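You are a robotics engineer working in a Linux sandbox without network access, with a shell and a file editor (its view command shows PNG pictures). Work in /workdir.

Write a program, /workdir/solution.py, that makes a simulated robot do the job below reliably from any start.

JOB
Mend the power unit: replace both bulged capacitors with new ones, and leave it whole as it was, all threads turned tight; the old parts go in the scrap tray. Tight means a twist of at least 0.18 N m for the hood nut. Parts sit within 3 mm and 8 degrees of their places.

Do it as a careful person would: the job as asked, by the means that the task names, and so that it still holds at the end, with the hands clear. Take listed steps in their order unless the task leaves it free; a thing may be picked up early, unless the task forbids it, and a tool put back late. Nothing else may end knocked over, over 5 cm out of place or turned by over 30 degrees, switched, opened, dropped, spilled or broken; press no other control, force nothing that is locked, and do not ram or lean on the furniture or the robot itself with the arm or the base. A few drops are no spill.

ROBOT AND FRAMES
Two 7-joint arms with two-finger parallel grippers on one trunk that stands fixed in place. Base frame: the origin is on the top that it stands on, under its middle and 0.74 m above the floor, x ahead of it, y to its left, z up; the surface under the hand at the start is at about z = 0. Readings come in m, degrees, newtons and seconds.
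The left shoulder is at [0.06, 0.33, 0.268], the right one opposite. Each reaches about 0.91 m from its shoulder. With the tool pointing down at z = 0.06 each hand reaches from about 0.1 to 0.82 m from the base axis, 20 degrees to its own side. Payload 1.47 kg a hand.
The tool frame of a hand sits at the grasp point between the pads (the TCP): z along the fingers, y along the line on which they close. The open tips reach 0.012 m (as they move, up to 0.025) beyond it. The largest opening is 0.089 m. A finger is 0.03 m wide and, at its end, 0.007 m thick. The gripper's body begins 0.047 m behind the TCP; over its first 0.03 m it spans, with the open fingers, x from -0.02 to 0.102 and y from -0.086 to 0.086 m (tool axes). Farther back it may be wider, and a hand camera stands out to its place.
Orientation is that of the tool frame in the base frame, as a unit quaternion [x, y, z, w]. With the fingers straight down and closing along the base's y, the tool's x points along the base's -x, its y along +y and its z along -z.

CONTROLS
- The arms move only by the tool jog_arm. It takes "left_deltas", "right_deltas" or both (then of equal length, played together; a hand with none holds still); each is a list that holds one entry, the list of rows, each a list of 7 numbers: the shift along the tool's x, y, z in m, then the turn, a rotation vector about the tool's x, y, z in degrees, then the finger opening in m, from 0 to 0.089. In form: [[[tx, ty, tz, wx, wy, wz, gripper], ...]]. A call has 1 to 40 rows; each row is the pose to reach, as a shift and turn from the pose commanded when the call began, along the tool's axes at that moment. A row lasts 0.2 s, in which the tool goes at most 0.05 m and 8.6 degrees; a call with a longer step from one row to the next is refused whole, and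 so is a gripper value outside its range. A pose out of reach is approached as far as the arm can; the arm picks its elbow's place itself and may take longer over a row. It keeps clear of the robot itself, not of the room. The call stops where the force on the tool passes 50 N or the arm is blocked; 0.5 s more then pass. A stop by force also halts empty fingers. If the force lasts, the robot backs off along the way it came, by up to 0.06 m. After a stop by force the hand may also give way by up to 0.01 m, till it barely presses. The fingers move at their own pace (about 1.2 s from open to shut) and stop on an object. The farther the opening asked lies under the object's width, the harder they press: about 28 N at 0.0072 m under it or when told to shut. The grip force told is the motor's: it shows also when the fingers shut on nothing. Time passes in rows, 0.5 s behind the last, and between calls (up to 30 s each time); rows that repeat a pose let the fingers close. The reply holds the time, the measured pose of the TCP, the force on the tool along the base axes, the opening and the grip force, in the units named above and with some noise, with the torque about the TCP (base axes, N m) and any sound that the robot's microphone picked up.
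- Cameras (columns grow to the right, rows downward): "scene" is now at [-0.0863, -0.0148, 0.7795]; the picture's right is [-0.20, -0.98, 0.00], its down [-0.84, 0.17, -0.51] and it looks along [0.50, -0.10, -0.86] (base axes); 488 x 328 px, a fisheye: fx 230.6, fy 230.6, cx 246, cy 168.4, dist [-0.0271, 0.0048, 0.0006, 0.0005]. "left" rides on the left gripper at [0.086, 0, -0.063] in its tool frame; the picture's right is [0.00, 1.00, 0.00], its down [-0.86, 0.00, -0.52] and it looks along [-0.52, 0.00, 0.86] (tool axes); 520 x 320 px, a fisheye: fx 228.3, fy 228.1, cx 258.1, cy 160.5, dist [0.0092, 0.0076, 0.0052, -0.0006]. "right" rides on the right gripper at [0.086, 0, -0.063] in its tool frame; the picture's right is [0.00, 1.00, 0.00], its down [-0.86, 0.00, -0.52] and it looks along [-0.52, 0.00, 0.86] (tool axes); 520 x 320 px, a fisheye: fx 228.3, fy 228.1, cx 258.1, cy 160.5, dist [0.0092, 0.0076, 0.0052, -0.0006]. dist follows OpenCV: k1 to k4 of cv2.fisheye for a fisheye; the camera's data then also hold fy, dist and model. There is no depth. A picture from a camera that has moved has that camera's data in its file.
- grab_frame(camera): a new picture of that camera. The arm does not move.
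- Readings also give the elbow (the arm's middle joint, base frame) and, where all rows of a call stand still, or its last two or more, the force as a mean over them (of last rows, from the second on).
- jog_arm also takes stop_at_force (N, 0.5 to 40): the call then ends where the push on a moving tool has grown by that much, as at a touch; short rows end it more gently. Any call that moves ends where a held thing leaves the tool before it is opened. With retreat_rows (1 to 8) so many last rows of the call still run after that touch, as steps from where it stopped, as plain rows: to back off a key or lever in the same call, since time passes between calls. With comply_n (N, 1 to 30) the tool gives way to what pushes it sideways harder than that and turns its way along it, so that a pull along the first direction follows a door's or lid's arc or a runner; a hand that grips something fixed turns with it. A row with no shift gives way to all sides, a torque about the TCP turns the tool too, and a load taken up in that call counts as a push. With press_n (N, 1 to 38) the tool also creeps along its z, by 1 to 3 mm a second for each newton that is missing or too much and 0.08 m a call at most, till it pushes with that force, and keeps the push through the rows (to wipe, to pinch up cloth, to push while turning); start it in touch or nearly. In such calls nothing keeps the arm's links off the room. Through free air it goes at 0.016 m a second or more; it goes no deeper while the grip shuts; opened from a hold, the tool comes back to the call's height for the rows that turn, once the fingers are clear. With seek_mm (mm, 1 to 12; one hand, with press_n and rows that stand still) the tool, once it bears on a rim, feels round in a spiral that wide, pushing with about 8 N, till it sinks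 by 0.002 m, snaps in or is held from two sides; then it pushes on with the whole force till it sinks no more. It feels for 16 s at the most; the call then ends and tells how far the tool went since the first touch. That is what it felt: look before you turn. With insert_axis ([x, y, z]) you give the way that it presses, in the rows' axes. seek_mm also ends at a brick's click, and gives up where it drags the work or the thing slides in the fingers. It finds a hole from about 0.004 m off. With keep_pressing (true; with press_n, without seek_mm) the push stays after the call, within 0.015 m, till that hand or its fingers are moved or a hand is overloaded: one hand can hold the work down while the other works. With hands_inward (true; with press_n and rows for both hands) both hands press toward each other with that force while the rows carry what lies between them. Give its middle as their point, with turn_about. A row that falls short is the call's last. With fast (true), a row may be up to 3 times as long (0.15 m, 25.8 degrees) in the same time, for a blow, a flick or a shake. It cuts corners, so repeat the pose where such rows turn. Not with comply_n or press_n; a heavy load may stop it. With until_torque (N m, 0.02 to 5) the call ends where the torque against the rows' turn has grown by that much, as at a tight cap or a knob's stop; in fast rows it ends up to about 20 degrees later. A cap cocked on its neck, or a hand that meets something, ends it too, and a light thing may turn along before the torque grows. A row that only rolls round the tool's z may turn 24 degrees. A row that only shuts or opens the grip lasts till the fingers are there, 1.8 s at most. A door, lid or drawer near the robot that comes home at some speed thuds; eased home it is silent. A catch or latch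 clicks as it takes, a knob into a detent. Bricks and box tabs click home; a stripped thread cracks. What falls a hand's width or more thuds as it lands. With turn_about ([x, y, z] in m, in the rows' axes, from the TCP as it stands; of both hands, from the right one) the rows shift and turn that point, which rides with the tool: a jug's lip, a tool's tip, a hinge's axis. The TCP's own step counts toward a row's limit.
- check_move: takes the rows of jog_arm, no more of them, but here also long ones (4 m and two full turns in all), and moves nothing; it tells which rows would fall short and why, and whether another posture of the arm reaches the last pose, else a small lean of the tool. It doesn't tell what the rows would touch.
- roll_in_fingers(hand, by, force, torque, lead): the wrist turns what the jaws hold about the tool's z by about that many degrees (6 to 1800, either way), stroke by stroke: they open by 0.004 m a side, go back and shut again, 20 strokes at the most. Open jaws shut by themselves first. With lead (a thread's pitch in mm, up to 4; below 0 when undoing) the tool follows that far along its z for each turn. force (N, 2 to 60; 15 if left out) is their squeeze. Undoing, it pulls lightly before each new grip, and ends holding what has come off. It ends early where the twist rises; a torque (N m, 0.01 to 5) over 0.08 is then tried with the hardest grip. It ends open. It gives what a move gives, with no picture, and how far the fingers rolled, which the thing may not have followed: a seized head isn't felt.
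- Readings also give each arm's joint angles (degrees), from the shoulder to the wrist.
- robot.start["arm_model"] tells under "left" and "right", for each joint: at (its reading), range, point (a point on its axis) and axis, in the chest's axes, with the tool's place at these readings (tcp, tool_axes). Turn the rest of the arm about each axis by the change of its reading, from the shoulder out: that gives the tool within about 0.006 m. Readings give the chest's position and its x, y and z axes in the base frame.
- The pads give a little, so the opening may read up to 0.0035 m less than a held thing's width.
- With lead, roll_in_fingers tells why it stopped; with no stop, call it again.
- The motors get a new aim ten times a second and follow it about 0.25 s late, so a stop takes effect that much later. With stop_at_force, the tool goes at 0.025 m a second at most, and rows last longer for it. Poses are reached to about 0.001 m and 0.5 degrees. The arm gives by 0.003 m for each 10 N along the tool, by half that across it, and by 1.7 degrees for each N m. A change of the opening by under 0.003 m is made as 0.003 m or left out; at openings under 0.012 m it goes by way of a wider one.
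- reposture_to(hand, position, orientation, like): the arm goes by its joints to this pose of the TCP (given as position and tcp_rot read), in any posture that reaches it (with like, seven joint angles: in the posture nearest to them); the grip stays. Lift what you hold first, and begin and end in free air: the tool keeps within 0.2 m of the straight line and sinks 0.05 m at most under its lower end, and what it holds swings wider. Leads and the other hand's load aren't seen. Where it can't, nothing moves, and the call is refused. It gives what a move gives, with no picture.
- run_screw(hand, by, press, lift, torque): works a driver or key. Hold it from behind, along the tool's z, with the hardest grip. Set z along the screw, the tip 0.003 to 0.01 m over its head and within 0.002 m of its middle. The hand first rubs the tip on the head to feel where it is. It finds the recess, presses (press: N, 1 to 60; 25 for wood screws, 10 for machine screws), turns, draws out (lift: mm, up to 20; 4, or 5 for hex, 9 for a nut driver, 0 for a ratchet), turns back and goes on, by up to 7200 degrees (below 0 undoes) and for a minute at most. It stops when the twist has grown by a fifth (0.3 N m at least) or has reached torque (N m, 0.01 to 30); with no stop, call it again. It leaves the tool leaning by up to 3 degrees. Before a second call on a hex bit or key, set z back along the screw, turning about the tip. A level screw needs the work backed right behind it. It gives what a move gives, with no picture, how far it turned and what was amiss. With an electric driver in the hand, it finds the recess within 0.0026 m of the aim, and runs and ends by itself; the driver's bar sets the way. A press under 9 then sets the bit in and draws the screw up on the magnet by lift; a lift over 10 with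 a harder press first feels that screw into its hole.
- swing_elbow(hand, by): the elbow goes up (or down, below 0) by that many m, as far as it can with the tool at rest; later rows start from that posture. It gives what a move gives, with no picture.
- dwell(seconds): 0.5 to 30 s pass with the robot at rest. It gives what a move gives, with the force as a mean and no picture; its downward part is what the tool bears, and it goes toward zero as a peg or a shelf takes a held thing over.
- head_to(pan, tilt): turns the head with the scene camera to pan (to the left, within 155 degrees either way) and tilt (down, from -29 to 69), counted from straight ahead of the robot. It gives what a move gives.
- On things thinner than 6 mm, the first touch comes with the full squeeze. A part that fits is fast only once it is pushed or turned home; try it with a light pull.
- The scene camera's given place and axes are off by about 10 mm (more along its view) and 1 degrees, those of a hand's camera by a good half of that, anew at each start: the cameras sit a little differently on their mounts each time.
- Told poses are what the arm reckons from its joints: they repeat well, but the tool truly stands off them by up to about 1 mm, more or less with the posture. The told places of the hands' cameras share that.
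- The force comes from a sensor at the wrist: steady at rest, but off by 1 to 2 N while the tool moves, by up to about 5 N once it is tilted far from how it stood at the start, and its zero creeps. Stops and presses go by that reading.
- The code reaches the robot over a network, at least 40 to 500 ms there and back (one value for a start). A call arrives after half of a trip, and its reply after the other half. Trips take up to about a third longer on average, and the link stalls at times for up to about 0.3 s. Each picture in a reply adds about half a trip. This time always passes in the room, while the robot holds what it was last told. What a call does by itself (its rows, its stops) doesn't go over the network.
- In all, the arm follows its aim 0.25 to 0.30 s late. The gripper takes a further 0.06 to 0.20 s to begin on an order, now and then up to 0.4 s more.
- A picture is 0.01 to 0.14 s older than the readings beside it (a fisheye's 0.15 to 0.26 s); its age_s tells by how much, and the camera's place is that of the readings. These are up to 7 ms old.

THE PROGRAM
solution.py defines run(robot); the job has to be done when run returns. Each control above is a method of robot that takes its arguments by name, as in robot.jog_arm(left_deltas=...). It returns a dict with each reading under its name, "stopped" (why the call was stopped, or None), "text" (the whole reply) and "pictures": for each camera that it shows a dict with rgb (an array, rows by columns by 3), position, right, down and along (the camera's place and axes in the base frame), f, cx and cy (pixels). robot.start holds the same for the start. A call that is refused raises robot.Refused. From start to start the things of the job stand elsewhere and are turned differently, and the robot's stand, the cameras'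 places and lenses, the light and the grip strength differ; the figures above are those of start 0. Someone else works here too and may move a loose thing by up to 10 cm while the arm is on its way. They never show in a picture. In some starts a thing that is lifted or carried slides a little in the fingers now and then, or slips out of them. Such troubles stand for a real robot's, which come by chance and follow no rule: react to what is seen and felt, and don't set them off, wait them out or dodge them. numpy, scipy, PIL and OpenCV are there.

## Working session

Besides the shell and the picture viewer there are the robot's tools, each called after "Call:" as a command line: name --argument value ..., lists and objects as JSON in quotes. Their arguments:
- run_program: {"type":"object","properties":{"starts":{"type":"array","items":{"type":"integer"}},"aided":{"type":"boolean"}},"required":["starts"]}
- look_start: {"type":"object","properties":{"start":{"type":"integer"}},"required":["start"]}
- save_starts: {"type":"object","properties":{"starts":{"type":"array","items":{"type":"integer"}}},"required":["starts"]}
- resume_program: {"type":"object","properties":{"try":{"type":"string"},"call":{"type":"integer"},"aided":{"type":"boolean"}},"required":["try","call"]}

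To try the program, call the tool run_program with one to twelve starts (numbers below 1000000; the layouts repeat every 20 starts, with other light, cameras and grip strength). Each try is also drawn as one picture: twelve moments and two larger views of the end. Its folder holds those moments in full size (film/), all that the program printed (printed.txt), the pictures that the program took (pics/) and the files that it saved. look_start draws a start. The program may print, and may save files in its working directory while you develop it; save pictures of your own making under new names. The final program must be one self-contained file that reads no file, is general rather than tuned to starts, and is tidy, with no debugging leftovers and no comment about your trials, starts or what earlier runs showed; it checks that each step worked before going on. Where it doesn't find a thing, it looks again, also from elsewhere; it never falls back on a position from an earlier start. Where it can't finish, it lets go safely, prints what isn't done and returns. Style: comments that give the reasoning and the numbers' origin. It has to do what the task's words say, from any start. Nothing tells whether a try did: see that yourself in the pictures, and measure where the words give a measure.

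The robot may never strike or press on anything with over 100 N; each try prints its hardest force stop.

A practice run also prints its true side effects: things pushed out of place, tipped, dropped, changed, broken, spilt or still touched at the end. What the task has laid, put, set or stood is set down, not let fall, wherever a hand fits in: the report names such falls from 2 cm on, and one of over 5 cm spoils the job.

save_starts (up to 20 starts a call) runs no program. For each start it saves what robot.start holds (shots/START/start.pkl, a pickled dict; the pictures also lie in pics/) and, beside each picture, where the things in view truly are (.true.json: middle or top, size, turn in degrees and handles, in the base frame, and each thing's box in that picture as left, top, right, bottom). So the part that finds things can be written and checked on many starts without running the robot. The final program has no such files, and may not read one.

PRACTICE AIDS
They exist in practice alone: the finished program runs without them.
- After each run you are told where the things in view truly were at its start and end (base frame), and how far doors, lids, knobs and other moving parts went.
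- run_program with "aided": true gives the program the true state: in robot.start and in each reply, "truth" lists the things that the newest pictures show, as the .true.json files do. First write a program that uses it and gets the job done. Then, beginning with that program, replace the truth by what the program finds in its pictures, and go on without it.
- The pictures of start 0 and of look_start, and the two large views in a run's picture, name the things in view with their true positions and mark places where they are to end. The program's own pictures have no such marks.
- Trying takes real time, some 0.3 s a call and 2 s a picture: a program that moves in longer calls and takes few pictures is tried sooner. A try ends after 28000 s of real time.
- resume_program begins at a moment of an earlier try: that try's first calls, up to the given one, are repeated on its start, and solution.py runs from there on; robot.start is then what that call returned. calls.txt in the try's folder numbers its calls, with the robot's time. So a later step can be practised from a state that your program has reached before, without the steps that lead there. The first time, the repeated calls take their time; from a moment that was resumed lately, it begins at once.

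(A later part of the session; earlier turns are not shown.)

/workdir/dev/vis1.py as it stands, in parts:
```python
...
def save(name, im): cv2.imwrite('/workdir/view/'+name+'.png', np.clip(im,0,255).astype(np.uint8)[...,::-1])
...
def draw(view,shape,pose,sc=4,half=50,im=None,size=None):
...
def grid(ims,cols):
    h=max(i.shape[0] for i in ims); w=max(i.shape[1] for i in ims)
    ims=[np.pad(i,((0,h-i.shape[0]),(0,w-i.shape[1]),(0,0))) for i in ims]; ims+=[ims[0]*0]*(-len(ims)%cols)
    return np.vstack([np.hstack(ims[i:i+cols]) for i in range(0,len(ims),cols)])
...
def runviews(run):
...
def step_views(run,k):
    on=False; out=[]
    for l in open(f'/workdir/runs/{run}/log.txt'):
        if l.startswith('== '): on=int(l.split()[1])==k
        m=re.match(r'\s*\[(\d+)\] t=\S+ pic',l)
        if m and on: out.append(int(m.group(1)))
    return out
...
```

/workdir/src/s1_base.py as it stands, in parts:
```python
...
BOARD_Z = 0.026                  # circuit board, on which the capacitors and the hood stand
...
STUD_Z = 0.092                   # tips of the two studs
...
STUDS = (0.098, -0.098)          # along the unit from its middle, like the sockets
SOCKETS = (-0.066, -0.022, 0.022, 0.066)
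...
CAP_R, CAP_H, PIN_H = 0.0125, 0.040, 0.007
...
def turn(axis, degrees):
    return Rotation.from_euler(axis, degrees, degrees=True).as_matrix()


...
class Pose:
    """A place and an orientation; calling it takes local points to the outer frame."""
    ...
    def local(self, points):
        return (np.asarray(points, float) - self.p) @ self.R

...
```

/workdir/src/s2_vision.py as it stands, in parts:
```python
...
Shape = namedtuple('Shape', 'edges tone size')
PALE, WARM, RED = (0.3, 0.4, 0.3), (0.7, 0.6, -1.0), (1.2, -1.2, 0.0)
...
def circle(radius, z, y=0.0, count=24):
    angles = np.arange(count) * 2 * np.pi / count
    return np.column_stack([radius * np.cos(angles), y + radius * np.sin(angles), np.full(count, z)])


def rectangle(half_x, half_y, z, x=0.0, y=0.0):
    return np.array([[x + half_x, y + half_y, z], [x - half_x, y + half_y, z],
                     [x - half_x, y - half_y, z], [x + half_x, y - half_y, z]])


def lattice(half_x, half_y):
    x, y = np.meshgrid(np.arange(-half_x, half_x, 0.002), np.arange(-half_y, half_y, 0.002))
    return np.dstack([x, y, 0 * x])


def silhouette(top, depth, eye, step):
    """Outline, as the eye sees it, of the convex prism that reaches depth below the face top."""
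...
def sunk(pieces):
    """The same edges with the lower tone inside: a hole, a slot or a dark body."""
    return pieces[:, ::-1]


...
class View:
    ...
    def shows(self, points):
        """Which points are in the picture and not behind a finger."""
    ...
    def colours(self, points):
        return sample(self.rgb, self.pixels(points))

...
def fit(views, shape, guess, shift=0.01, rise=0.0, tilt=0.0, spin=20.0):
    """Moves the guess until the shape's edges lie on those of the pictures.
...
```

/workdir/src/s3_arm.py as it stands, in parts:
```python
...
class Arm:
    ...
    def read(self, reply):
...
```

```bash
cd /workdir && n1=$(sed -n 375p runs/022_start113/log.txt); sed -n 372,400p runs/022_start113/log.txt | sed 's/ q=\[[^]]*\]//' | grep -v " pic$" | cut -c1-200; echo ...; sed -n 478,560p runs/022_start113/log.txt | sed 's/ q=\[[^]]*\]//; s/left joints allow.*//' | grep -v " pic$" | cut -c1-200
```

```text
  [273] t=563.7 l3  p=[399.   80.2 155.8] yaw=89.8 lean=-0.0 F=[-0.1, -0.3, 0.4] Tz=-0.01 w=0.0319  left joints allow a turn about the tool's z of: [120.0, -230.0]
* sight 0.78 [-0.31 -0.07 -0.  ] -0.0474
  [275] t=566.2 l7  p=[393.8 286.3 148.9] yaw=90.0 lean=-0.0 F=[0.0, -0.3, -0.2] Tz=-0.01 w=0.0319  left joints allow a turn about the tool's z of: [140.0, -310.0]
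* locate hood 0.93 [394.39 304.44  58.6 ] 89.79
  [277] t=569.8 l13  p=[393.6 304.3 126.7] yaw=-180.1 lean=0.0 F=[-0.4, -0.4, 0.4] Tz=-0.02 w=0.04  left joints allow a turn about the tool's z of: [230.0, -180.0]
* pick hood 0.88 [394.19 304.36  58.6 ] 89.75 [-0.   -0.01  1.  ]
  [279] t=571.3 l2  p=[393.7 304.5 111.8] yaw=-180.1 lean=0.0 F=[-0.1, -0.6, 0.6] Tz=0.0 w=0.04  left joints allow a turn about the tool's z of: [220.0, -180.0]
  [280] t=572.4 l2  p=[395.  304.4 112. ] yaw=-180.1 lean=0.0 F=[-0.4, -0.4, 0.5] Tz=-0.01 w=0.04  left joints allow a turn about the tool's z of: [220.0, -180.0]
  [281] t=574.0 l5 {'stop_at_force': 7} p=[394.1 304.3  86.6] yaw=-180.1 lean=0.0 F=[-0.3, -0.4, 0.7] Tz=0.0 w=0.04  left joints allow a turn about the tool's z of: [190.0, -180.0]
  [282] t=575.5 l1  p=[394.  304.4  86.6] yaw=-180.1 lean=0.0 F=[-0.2, 0.0, 0.6] Tz=-0.08 w=0.0161  left joints allow a turn about the tool's z of: [190.0, -180.0]
* gripped [ 0.19  0.   28.  ]
  [283] t=577.3 l17  p=[395.4 271.6 185.2] yaw=-194.8 lean=0.1 F=[-0.2, -0.3, 0.5] Tz=0.0 w=0.0 STOP stopped in row 6 (left hand): the held thing left the tool; the commanded pose is now the  left joi
put back: the part slipped out of the fingers
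  [284] t=578.6 l1  p=[395.4 271.5 185.2] yaw=-194.7 lean=0.1 F=[-0.2, -0.2, 0.8] Tz=0.0 w=0.0099  left joints allow a turn about the tool's z of: [220.0, -230.0]
  [285] t=581.4 l11  p=[398.9  79.3 154.8] yaw=89.7 lean=-0.2 F=[-0.2, -0.4, 0.4] Tz=0.0 w=0.0099  left joints allow a turn about the tool's z of: [120.0, -230.0]
* sight 0.81 [ 0.2   0.16 -0.  ] 0.04999
  [287] t=583.8 l7  p=[395.7 253.  247.5] yaw=89.6 lean=-0.2 F=[-0.3, -0.6, 0.2] Tz=-0.02 w=0.0099  left joints allow a turn about the tool's z of: [160.0, -320.0]
* locate hood 0.08733 [392.22 272.17 157.2 ] 83.04
  [289] t=585.7 l4  p=[396.  294.2 180.2] yaw=89.6 lean=-0.2 F=[-0.1, 0.1, 0.4] Tz=0.0 w=0.0099  left joints allow a turn about the tool's z of: [140.0, -310.0]
  [291] t=591.9 l3  p=[399.3 280.9 149.5] yaw=89.6 lean=-0.2 F=[-0.2, -0.2, 0.4] Tz=0.0 w=0.0099  left joints allow a turn about the tool's z of: [140.0, -300.0]
* locate hood 0.97 [398.59 299.58  59.  ] 87.76
  [293] t=595.5 l13  p=[398.8 299.8 127.1] yaw=-182.4 lean=0.1 F=[-0.4, -0.3, 0.4] Tz=0.0 w=0.04  left joints allow a turn about the tool's z of: [220.0, -220.0]
...
  [346] t=672.9 l2  p=[399.9   4.1 123.5] yaw=-270.0 lean=0.1 F=[0.0, -0.7, 2.2] Tz=0.0 w=0.026  
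  [347] t=673.9 l8 {'stop_at_force': 3.5} p=[399.8   4.3 123.5] yaw=90.0 lean=-0.1 F=[-0.1, -0.4, 1.4] Tz=0.0 w=0.026 STOP stopped in row 2 (left hand): the force on the tool changed by as much as was
* touch [ 0.22 -0.02 13.1 ] [-0.1 -0.4  1.4]
  [348] t=676.6 l10 {'press_n': 6, 'comply_n': 1} p=[400.2   3.9 123.5] yaw=-270.0 lean=0.2 F=[-0.7, -0.5, 5.1] Tz=0.0 w=0.026  
* pushed [ 0.62 -0.42 13.1 ] [-0.7 -0.5  5.1]
  [349] t=682.0 l2 {'press_n': 6, 'seek_mm': 3} p=[399.2   0.7 114.2] yaw=89.8 lean=-0.0 F=[-0.3, -0.2, 0.9] Tz=0.01 w=0.026 STOP stopped in row 2 (left hand): it sank and bears again, or is held from
* sought [-0.38 -3.62  3.8 ] [-0.3 -0.2  0.9]
  [350] t=683.3 l3 {'stop_at_force': np.float64(10.9)} p=[399.2   0.6 125.2] yaw=90.0 lean=0.1 F=[-0.4, -0.5, 0.0] Tz=-0.01 w=0.026  
  [351] t=684.4 l2  p=[399.5   4.7 125.4] yaw=89.8 lean=0.1 F=[-0.2, -0.6, -0.1] Tz=0.0 w=0.026  
* held 0.64 [ 1.83  0.52 14.4 ] 8.25 was [ 1.39  0.48 14.4 ] 4.72 free 0.68 [ 1.39  0.46 15.27] [ 1.98 -1.43] 
* unit 0.33 [-0.3  -0.24 -0.  ] -0.12
  [353] t=685.8 l2  p=[400.1   4.3 123.5] yaw=89.8 lean=0.1 F=[-0.8, 0.0, 3.1] Tz=0.0 w=0.026  
  [354] t=686.9 l2  p=[399.6   5.1 123.3] yaw=89.8 lean=0.1 F=[-1.1, 0.5, 5.0] Tz=-0.01 w=0.026  
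  [355] t=688.1 l8 {'stop_at_force': 3.5} p=[399.6   5.2 123.3] yaw=89.8 lean=0.1 F=[-0.7, 0.4, 1.3] Tz=0.0 w=0.026 STOP stopped in row 3 (left hand): the force on the tool changed by as much as was a
* touch [-0.02  0.44 12.9 ] [-0.7  0.4  1.3]
  [356] t=690.8 l10 {'press_n': 6, 'comply_n': 1} p=[400.1   4.8 123.3] yaw=89.8 lean=0.3 F=[-0.8, -0.2, 5.2] Tz=0.0 w=0.026  
* pushed [ 0.48  0.04 12.9 ] [-0.8 -0.2  5.2]
  [357] t=696.3 l2 {'press_n': 6, 'seek_mm': 3} p=[398.1   0.8 114.2] yaw=89.8 lean=-0.1 F=[0.1, -0.4, 0.9] Tz=0.02 w=0.0257 STOP stopped in row 2 (left hand): it sank and bears again, or is held from
* sought [-1.52 -3.96  3.8 ] [ 0.1 -0.4  0.9]
  [358] t=697.6 l3 {'stop_at_force': np.float64(10.9)} p=[397.7   0.9 125.4] yaw=89.8 lean=-0.1 F=[0.0, -0.3, -0.1] Tz=0.0 w=0.0257  
  [359] t=698.7 l2  p=[399.4   4.6 125.3] yaw=89.8 lean=-0.1 F=[-0.6, -0.7, 0.0] Tz=0.0 w=0.0257  
* held 0.65 [ 2.42  0.35 14.4 ] 14.53 was [ 1.83  0.52 14.4 ] 8.25 free 0.65 [ 1.83  0.49 15.32] [1.83 2.14] 
* unit 0.30 [-1.16 -0.23 -0.  ] -0.50
  [361] t=700.1 l2  p=[399.7   5.5 123.3] yaw=89.8 lean=-0.1 F=[-0.9, 0.0, 2.9] Tz=0.0 w=0.0257  
  [362] t=701.2 l2  p=[399.7   5.4 123.3] yaw=89.8 lean=-0.1 F=[-0.7, 0.3, 3.0] Tz=0.0 w=0.0257  
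  [363] t=702.4 l8 {'stop_at_force': 3.5} p=[399.8   5.5 123.3] yaw=89.8 lean=-0.2 F=[-0.4, 0.1, 1.2] Tz=-0.01 w=0.0257 STOP stopped in row 3 (left hand): the force on the tool changed by as much as w
* touch [ 0.34  0.15 12.9 ] [-0.4  0.1  1.2]
  [364] t=705.1 l10 {'press_n': 6, 'comply_n': 1} p=[399.9   5.3 123.3] yaw=89.8 lean=-0.0 F=[-0.7, -0.3, 5.4] Tz=-0.01 w=0.0257  
* pushed [ 0.44 -0.05 12.9 ] [-0.7 -0.3  5.4]
  [365] t=710.4 l2 {'press_n': 6, 'seek_mm': 3} p=[397.    1.2 114.2] yaw=89.8 lean=-0.1 F=[-0.1, -1.1, 1.6] Tz=-0.01 w=0.0257 STOP stopped in row 2 (left hand): it sank and bears again, or is held fr
* sought [-2.46 -4.15  3.8 ] [-0.1 -1.1  1.6]
  [366] t=711.6 l3 {'stop_at_force': np.float64(11.6)} p=[396.8   1.6 125.2] yaw=89.8 lean=-0.1 F=[-0.1, -0.6, 0.0] Tz=0.0 w=0.0257  
  [367] t=712.7 l2  p=[399.6   5.2 125. ] yaw=89.8 lean=-0.1 F=[-0.5, -0.3, -0.1] Tz=0.02 w=0.0257  
* held 0.62 [ 1.96  0.39 14.4 ] -6.12 was [ 2.42  0.35 14.4 ] 14.53 free 0.68 [ 2.42  0.35 15.09] [0.78 0.29] 
* unit 0.32 [-1.84  0.27 -0.  ] -0.76
  [369] t=714.1 l2  p=[399.7   4.9 123.5] yaw=89.8 lean=-0.1 F=[-1.0, 0.1, 2.8] Tz=0.0 w=0.0257  
  [370] t=715.2 l2  p=[399.7   4.9 123.5] yaw=89.8 lean=-0.1 F=[-0.7, 0.0, 3.3] Tz=0.0 w=0.0257  
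  [371] t=716.4 l8 {'stop_at_force': 3.5} p=[399.8   4.9 123.5] yaw=89.8 lean=-0.2 F=[-0.5, 0.1, 1.1] Tz=0.0 w=0.0257 STOP stopped in row 2 (left hand): the force on the tool changed by as much as was
* touch [ 0.31  0.02 13.1 ] [-0.5  0.1  1.1]
  [372] t=719.1 l10 {'press_n': 6, 'comply_n': 1} p=[399.9   4.7 123.5] yaw=89.8 lean=-0.0 F=[-0.4, -0.5, 5.2] Tz=0.01 w=0.026  
* pushed [ 0.41 -0.18 13.1 ] [-0.4 -0.5  5.2]
  [373] t=724.4 l2 {'press_n': 6, 'seek_mm': 3} p=[396.1   1.3 114. ] yaw=89.7 lean=-0.0 F=[-0.5, -1.6, 1.4] Tz=0.01 w=0.0257 STOP stopped in row 2 (left hand): it sank and bears again, or is held fro
* sought [-3.39 -3.58  3.6 ] [-0.5 -1.6  1.4]
  [374] t=725.7 l3 {'stop_at_force': np.float64(11.4)} p=[396.4   1.5 125.7] yaw=89.8 lean=0.1 F=[-0.5, -0.7, -0.4] Tz=0.01 w=0.0257  
put back: the right nut does not go in
  [375] t=728.8 l12 {'stop_at_force': np.float64(10.0)} p=[395.5   1.3 185.3] yaw=89.7 lean=0.1 F=[-0.3, -0.5, 0.2] Tz=-0.01 w=0.0257  
  [376] t=732.5 l15  p=[443.3 398.5 185.2] yaw=-269.8 lean=-0.2 F=[-0.6, -0.6, 0.0] Tz=0.0 w=0.0257  
  [377] t=738.5 l27 {'stop_at_force': 8} p=[444.2 397.7  53.2] yaw=-269.8 lean=-0.2 F=[-0.3, -0.3, -0.2] Tz=0.0 w=0.0257  
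  [378] t=740.6 l12 {'stop_at_force': 4} p=[444.8 398.   39.3] yaw=-269.8 lean=-0.2 F=[0.2, -0.8, 0.4] Tz=0.0 w=0.0257 STOP stopped in row 7 (left hand): the force on the tool changed by as much as wa
  [379] t=741.9 l1  p=[444.8 398.   39.2] yaw=-269.8 lean=-0.2 F=[0.2, -0.7, 0.1] Tz=-0.01 w=0.0353  
  [380] t=743.4 l4  p=[443.9 398.1 135. ] yaw=-269.8 lean=-0.2 F=[0.0, -0.5, 0.2] Tz=0.01 w=0.0353  
  [381] t=746.1 l10  p=[398.4  90.  206.3] yaw=-269.7 lean=0.2 F=[-0.2, -0.7, 0.2] Tz=0.0 w=0.0353  
* sight 0.93 [-2.46  0.33 -0.  ] -1.24
  [383] t=749.3 l11  p=[443.6 444.6 135.3] yaw=-269.7 lean=0.2 F=[0.0, -0.5, 0.0] Tz=0.0 w=0.0353  
* locate right nut 0.98 [444.67 398.29  24.89] 75.90
  [385] t=750.9 l3  p=[443.4 398.3 135.3] yaw=89.7 lean=-0.0 F=[0.0, 0.0, 0.5] Tz=0.0 w=0.04  
  [386] t=754.0 l12 {'stop_at_force': 8} p=[444.7 398.6  78.9] yaw=89.8 lean=0.1 F=[0.0, -0.2, 0.4] Tz=0.0 w=0.04  
* pick right nut 0.96 [444.58 397.22  24.89] 75.82 [0. 0. 1.]
  [388] t=755.4 l2  p=[444.3 398.   64.3] yaw=89.8 lean=0.2 F=[-0.4, -0.3, 0.6] Tz=0.01 w=0.04  
  [389] t=756.5 l2  p=[445.1 396.5  64.5] yaw=89.8 lean=0.2 F=[-0.3, -0.5, 0.6] Tz=0.0 w=0.04  
  [390] t=758.2 l5 {'stop_at_force': 7} p=[444.9 396.8  39.5] yaw=89.8 lean=0.2 F=[-0.2, -0.3, 0.6] Tz=0.0 w=0.04  
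  [391] t=759.7 l1  p=[444.8 396.7  39.5] yaw=89.8 lean=0.2 F=[-0.3, -0.5, 0.6] Tz=0.0 w=0.026  
* gripped [-0.56  0.   14.61]
* collar 0.60
  [393] t=764.6 l20  p=[395.    1.4 133.3] yaw=89.8 lean=-0.0 F=[-0.5, -0.3, -0.1] Tz=0.0 w=0.026  
  [394] t=765.7 l2  p=[394.    2.5 125.5] yaw=89.8 lean=-0.0 F=[-0.3, -0.6, -0.1] Tz=0.01 w=0.026  
* held 0.58 [ 0.25  0.46 14.6 ] -16.25 was [-0.56  0.   14.61] -14.02 free 0.68 [-0.57  0.02 16.42] [-4.24 -0.77] 
* unit 0.31 [-0.22 -0.04 -0.  ] 0.007465
  [396] t=767.2 l2  p=[395.4   2.7 123.6] yaw=89.8 lean=0.2 F=[-0.8, -1.9, 2.8] Tz=0.01 w=0.026  
  [397] t=768.2 l2  p=[395.3   2.7 123.6] yaw=89.8 lean=0.2 F=[-0.7, -2.0, 2.8] Tz=0.01 w=0.026  
  [398] t=769.4 l8 {'stop_at_force': 3.5} p=[395.2   3.1 123.6] yaw=89.9 lean=0.2 F=[-0.5, -0.7, 1.3] Tz=0.0 w=0.026 STOP stopped in row 2 (left hand): the force on the tool changed by as much as was 
* touch [ 0.21 -0.44 13.  ] [-0.5 -0.7  1.3]
  [399] t=772.1 l10 {'press_n': 6, 'comply_n': 1} p=[395.3   3.2 123.6] yaw=89.9 lean=0.4 F=[-0.8, -0.2, 5.5] Tz=0.01 w=0.026  
* pushed [ 0.31 -0.34 13.  ] [-0.8 -0.2  5.5]
  [400] t=777.1 l2 {'press_n': 6, 'seek_mm': 3} p=[394.4   0.3 114.2] yaw=89.8 lean=0.2 F=[-0.1, -1.3, 1.3] Tz=0.0 w=0.026 STOP stopped in row 2 (left hand): it sank and bears again, or is held from t
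```

```bash
cd /workdir && cat > dev/stray.py <<'EOF'
from scipy.optimize import minimize
Block = namedtuple('Block', 'top half_x half_y radius', defaults=(0.0,))
def unit_parts(unit, sockets):
    sizes = [(0.0455, -0.045, 0.051, 0.0075, 0.035, 0), (0.043, 0.055, 0.051, 0.008, 0.020, 0), (0.042, 0.054, 0.044, 0.012, 0.014, 0),
             (-0.046, 0.010, 0.038, 0, 0, 0.004), (-0.046, -0.080, 0.038, 0, 0, 0.004), (-0.046, -0.022, 0.030, 0.004, 0.010, 0)]
    sizes += [(0, y, STUD_Z, 0, 0, 0.005) for y in STUDS] + [(0, y, BOARD_Z + CAP_H, 0, 0, CAP_R) for y in sockets]
    return [Block(unit @ Pose(size[:3]), *size[3:]) for size in sizes]

CELL = 0.001
class BoardMap:
    """What one view shows of the circuit board: 1 where something strange hides it, -1 where it shows."""
    def __init__(self, view, unit, parts):
        self.unit, self.eye = unit, unit.local(view.eye.p)
        x, y = np.meshgrid(np.arange(-56, 57), np.arange(-106, 107))
        points = unit(np.dstack([x / 1000, y / 1000, 0 * x + BOARD_Z]))
        red, _, blue = cv2.split(cv2.GaussianBlur(view.colours(points), (0, 0), 1))
        warmth = (red - blue) / (red + blue + 10)
        free = view.shows(points).astype(np.uint8)
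        for part in parts:
            top = part.top(np.vstack([circle(part.radius + 0.001, 0, count=12) + corner for corner in rectangle(part.half_x, part.half_y, 0)]))
            cv2.fillConvexPoly(free, np.rint(self.outline(np.vstack([top, top * [1, 1, 0] + [0, 0, BOARD_Z]]))).astype(np.int32), 0)
        self.free = free
        self.strange = free * np.clip(4 - 7 * warmth / np.median(warmth[free > 0]), -1, 1).astype(np.float32)
        self.sums = np.cumsum(self.strange, 1) - self.strange / 2
    def cells(self, points):
        rays = self.unit.local(points) - self.eye
        return (self.eye + rays * (BOARD_Z - self.eye[2]) / rays[..., 2:])[..., :2] * 1000 + [56, 106]
    def outline(self, points):
        return cv2.convexHull(self.cells(points).astype(np.float32))[:, 0]
    def within(self, points):
        mask = np.zeros(self.strange.shape, np.uint8)
        cv2.fillConvexPoly(mask, np.rint(self.outline(points) * 16).astype(np.int32), 255, cv2.LINE_AA, 4)
        return (mask * self.strange).sum() / 255

RIMS = np.vstack([circle(CAP_R - 0.0005, z, count=16) for z in (-CAP_H / 2, CAP_H / 2)])
def stray_cap(views, unit, parts):
    maps = [BoardMap(view, unit, parts) for view in views]
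    spots = unit(np.concatenate([lattice(0.064, 0.114) + [0, 0, BOARD_Z + z] for z in (0.0125, 0.02, 0.028, 0.038)]))
    votes = sum(cv2.remap(cv2.GaussianBlur(np.maximum(m.strange, -0.5), (0, 0), 7), m.cells(spots).astype(np.float32), None, cv2.INTER_LINEAR) for m in maps)
    middle = spots.reshape(-1, 3)[votes.argmax()]
    def pose(x):
        return Pose(middle + x[:3] / 1000, turn('z', 3 * x[3]) @ turn('y', 3 * x[4]))
    def cost(x):
        rims = pose(x)(RIMS)
        return -np.mean([m.within(rims) for m in maps]) + 20e3 * max(BOARD_Z - rims[:, 2].min(), 0)
    starts = [np.array([0, 0, 0, h / 3, t / 3]) for h in range(0, 360, 30) for t in (20, 45, 70, 90)]
    starts = sorted(starts, key=cost)[:5]
    best = min((minimize(cost, s, method='Nelder-Mead', options=dict(initial_simplex=s + np.vstack([np.zeros(5), 4 * np.eye(5)]), xatol=0.2, fatol=1)) for s in starts), key=lambda r: r.fun)
    return pose(best.x), -best.fun, maps
EOF
cat > dev/f4.py <<'EOF'
exec(open('/workdir/dev/vis1.py').read()); exec(open('/workdir/dev/stray.py').read())
BODY=Shape(lambda eye: sunk(silhouette(circle(0.0123, CAP_H / 2), CAP_H, eye, 0.004)), WARM, 0.04)
ims=[]
for run,ns,filled in (('022_start118',[120,122,124,126],[-0.066,0.022,0.066]),('022_start100',[114,116,118],[-0.066,0.022,0.066]),('022_start118',[93,95,97],SOCKETS)):
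    V=runviews(run); s7=step_views(run,7); 
    if run.endswith('118') and ns[0]==120: ns=s7[3:7]
    vs=[V[n] for n in ns]; u=vs[0].unit
    t=time.time(); cap,score,maps=stray_cap(vs,u,unit_parts(u,filled)); 
    print(run,ns,score,cap.p*1000,cap.R[:,2],time.time()-t,[m.within(cap(RIMS)) for m in maps], cap(RIMS)[:,2].min())
    m=fit(vs,BODY,cap,rise=0.003,tilt=5); print('   edge',m.quality,m.pose.p*1000,m.pose.R[:,2])
    row=[draw(v,BODY,cap,half=45,size=300) for v in vs]+[np.zeros((300,300,3),np.uint8)]*(4-len(vs))
    row2=[cv2.resize(np.dstack([(m.strange.T[::-1,::-1]+1)*127]*3).astype(np.uint8),(300,160)) for m in maps]+[np.zeros((160,300,3),np.uint8)]*(4-len(vs))
    ims.append(np.vstack([np.hstack(row),np.hstack(row2)]))
save('a',np.vstack(ims))
EOF
python3 dev/f4.py
```

```text
022_start118 [120, 122, 124, 126] 20.853261947631836 [369.73  16.07  44.5 ] [ 0.89 -0.29  0.36] 0.11510705947875977 [np.float32(0.0), np.float32(60.54458), np.float32(19.642624), np.float32(3.2258425)] 0.026048008762110535
   edge 0.46249502255523767 [367.52  15.65  48.02] [ 0.69 -0.36  0.63]
022_start100 [114, 116, 118] 437.001708984375 [434.31  70.88  44.44] [ 0.69  0.64 -0.34] 0.0964498519897461 [np.float32(0.0), np.float32(547.78644), np.float32(763.2186)] 0.026325345690538796
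   edge 0.3158704359809914 [433.66  71.31  43.69] [ 0.67  0.66 -0.33]
022_start118 [93, 95, 97] -0.0 [285.07 -63.89  38.5 ] [-0.5   0.87  0.  ] 0.04885220527648926 [np.float32(0.0), np.float32(0.0), np.float32(0.0)] 0.02649999999999999
   edge 0.13494815801491813 [283.64 -65.36  38.47] [-0.53  0.85  0.  ]
```

View /workdir/view/a.png

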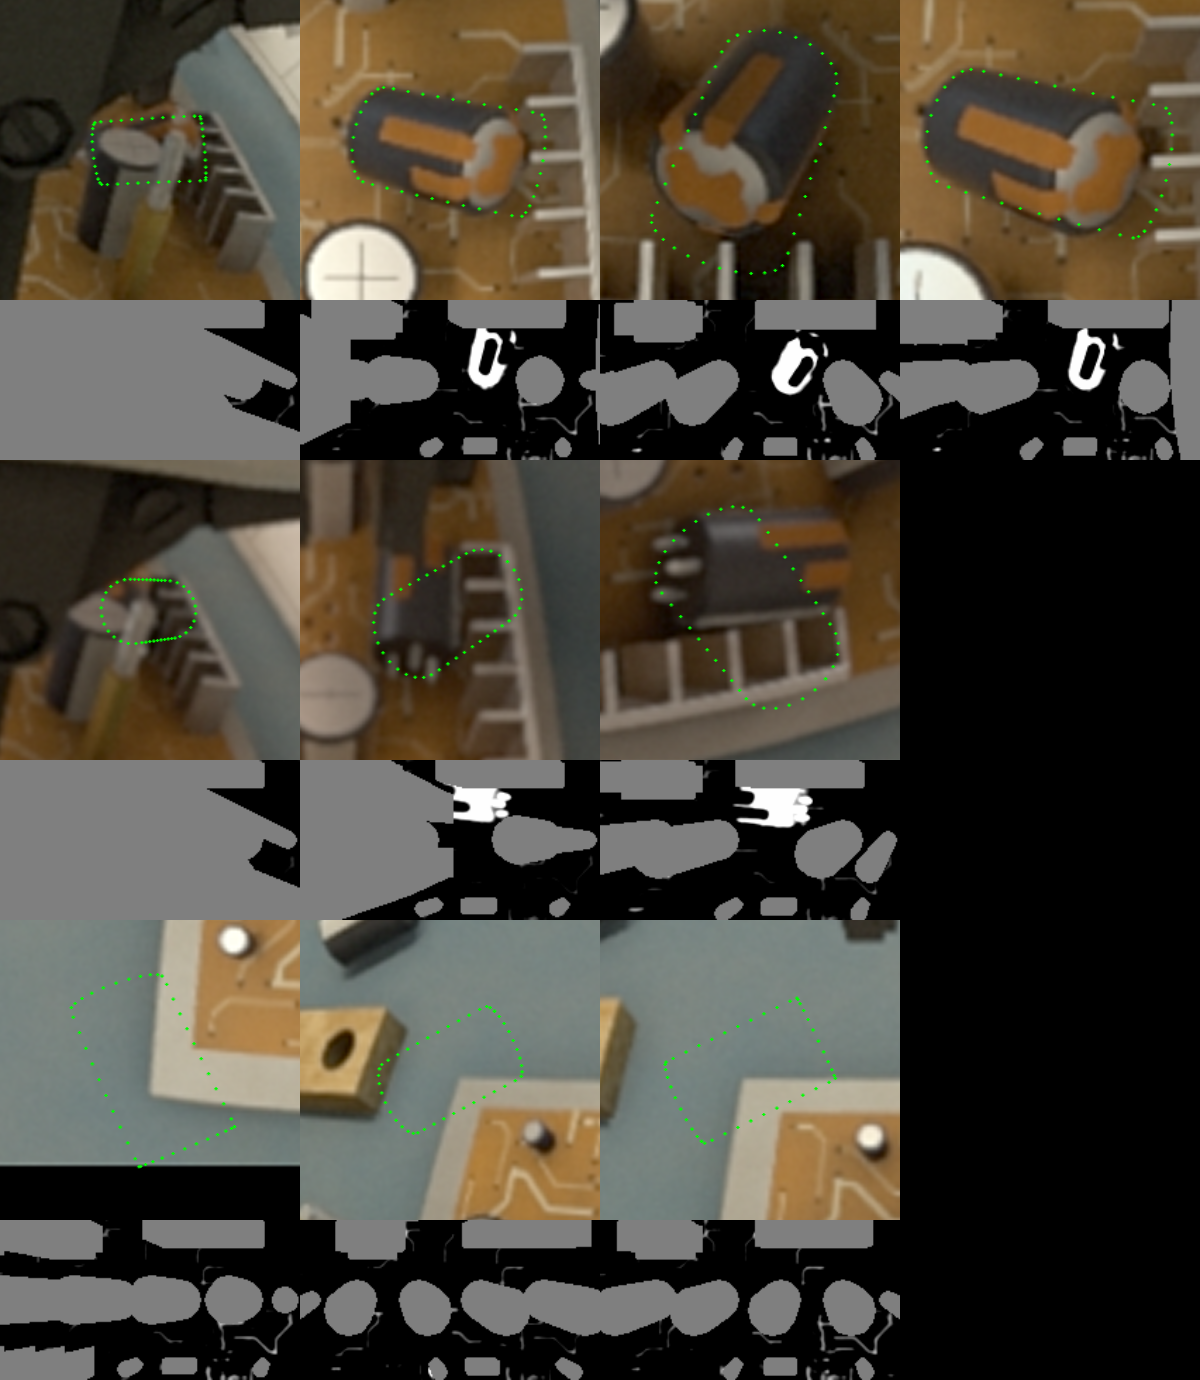

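```bash
cd /workdir && cat > dev/f5.py <<'EOF'
exec(open('/workdir/dev/vis1.py').read())
def plan(v):
    a,b=np.meshgrid(np.arange(56,-57,-0.5),np.arange(106,-107,-0.5),indexing='ij')
    return cv2.GaussianBlur(v.colours(v.unit(np.dstack([a/1000,b/1000,0*a+BOARD_Z]))),(0,0),2)
ims=[]
L=[('022_start118',122),('022_start118',124),('022_start100',118)]+[(f'022_start{s}',None) for s in (117,114,106,119)]
for run,n in L:
    V=runviews(run); n=n or step_views(run,6)[2]
    c=plan(V[n]); r,g,b=cv2.split(c+2)
    h=np.log(r/g); w=np.log(g/b); mh,mw=np.median(h),np.median(w)
    print(run,n,mh,mw)
    cm=lambda x:cv2.applyColorMap(np.clip(x*255,0,255).astype(np.uint8),cv2.COLORMAP_JET)[...,::-1]
    ims+=[np.clip(255*(np.clip(c,0,255)/255)**0.7,0,255).astype(np.uint8),cm((h-mh)/0.5+0.5),cm((w-mw)/1.2+0.5)]
save('a',grid(ims,3))
EOF
python3 dev/f5.py
```

```text
022_start118 122 0.38384438 0.74149233
022_start118 124 0.39757603 0.79416335
022_start100 118 0.4627067 0.79366684
022_start117 95 0.5246063 0.93603265
022_start114 99 0.5549413 0.84856975
022_start106 98 0.4601338 0.8302591
022_start119 115 0.4367792 0.74777496
```

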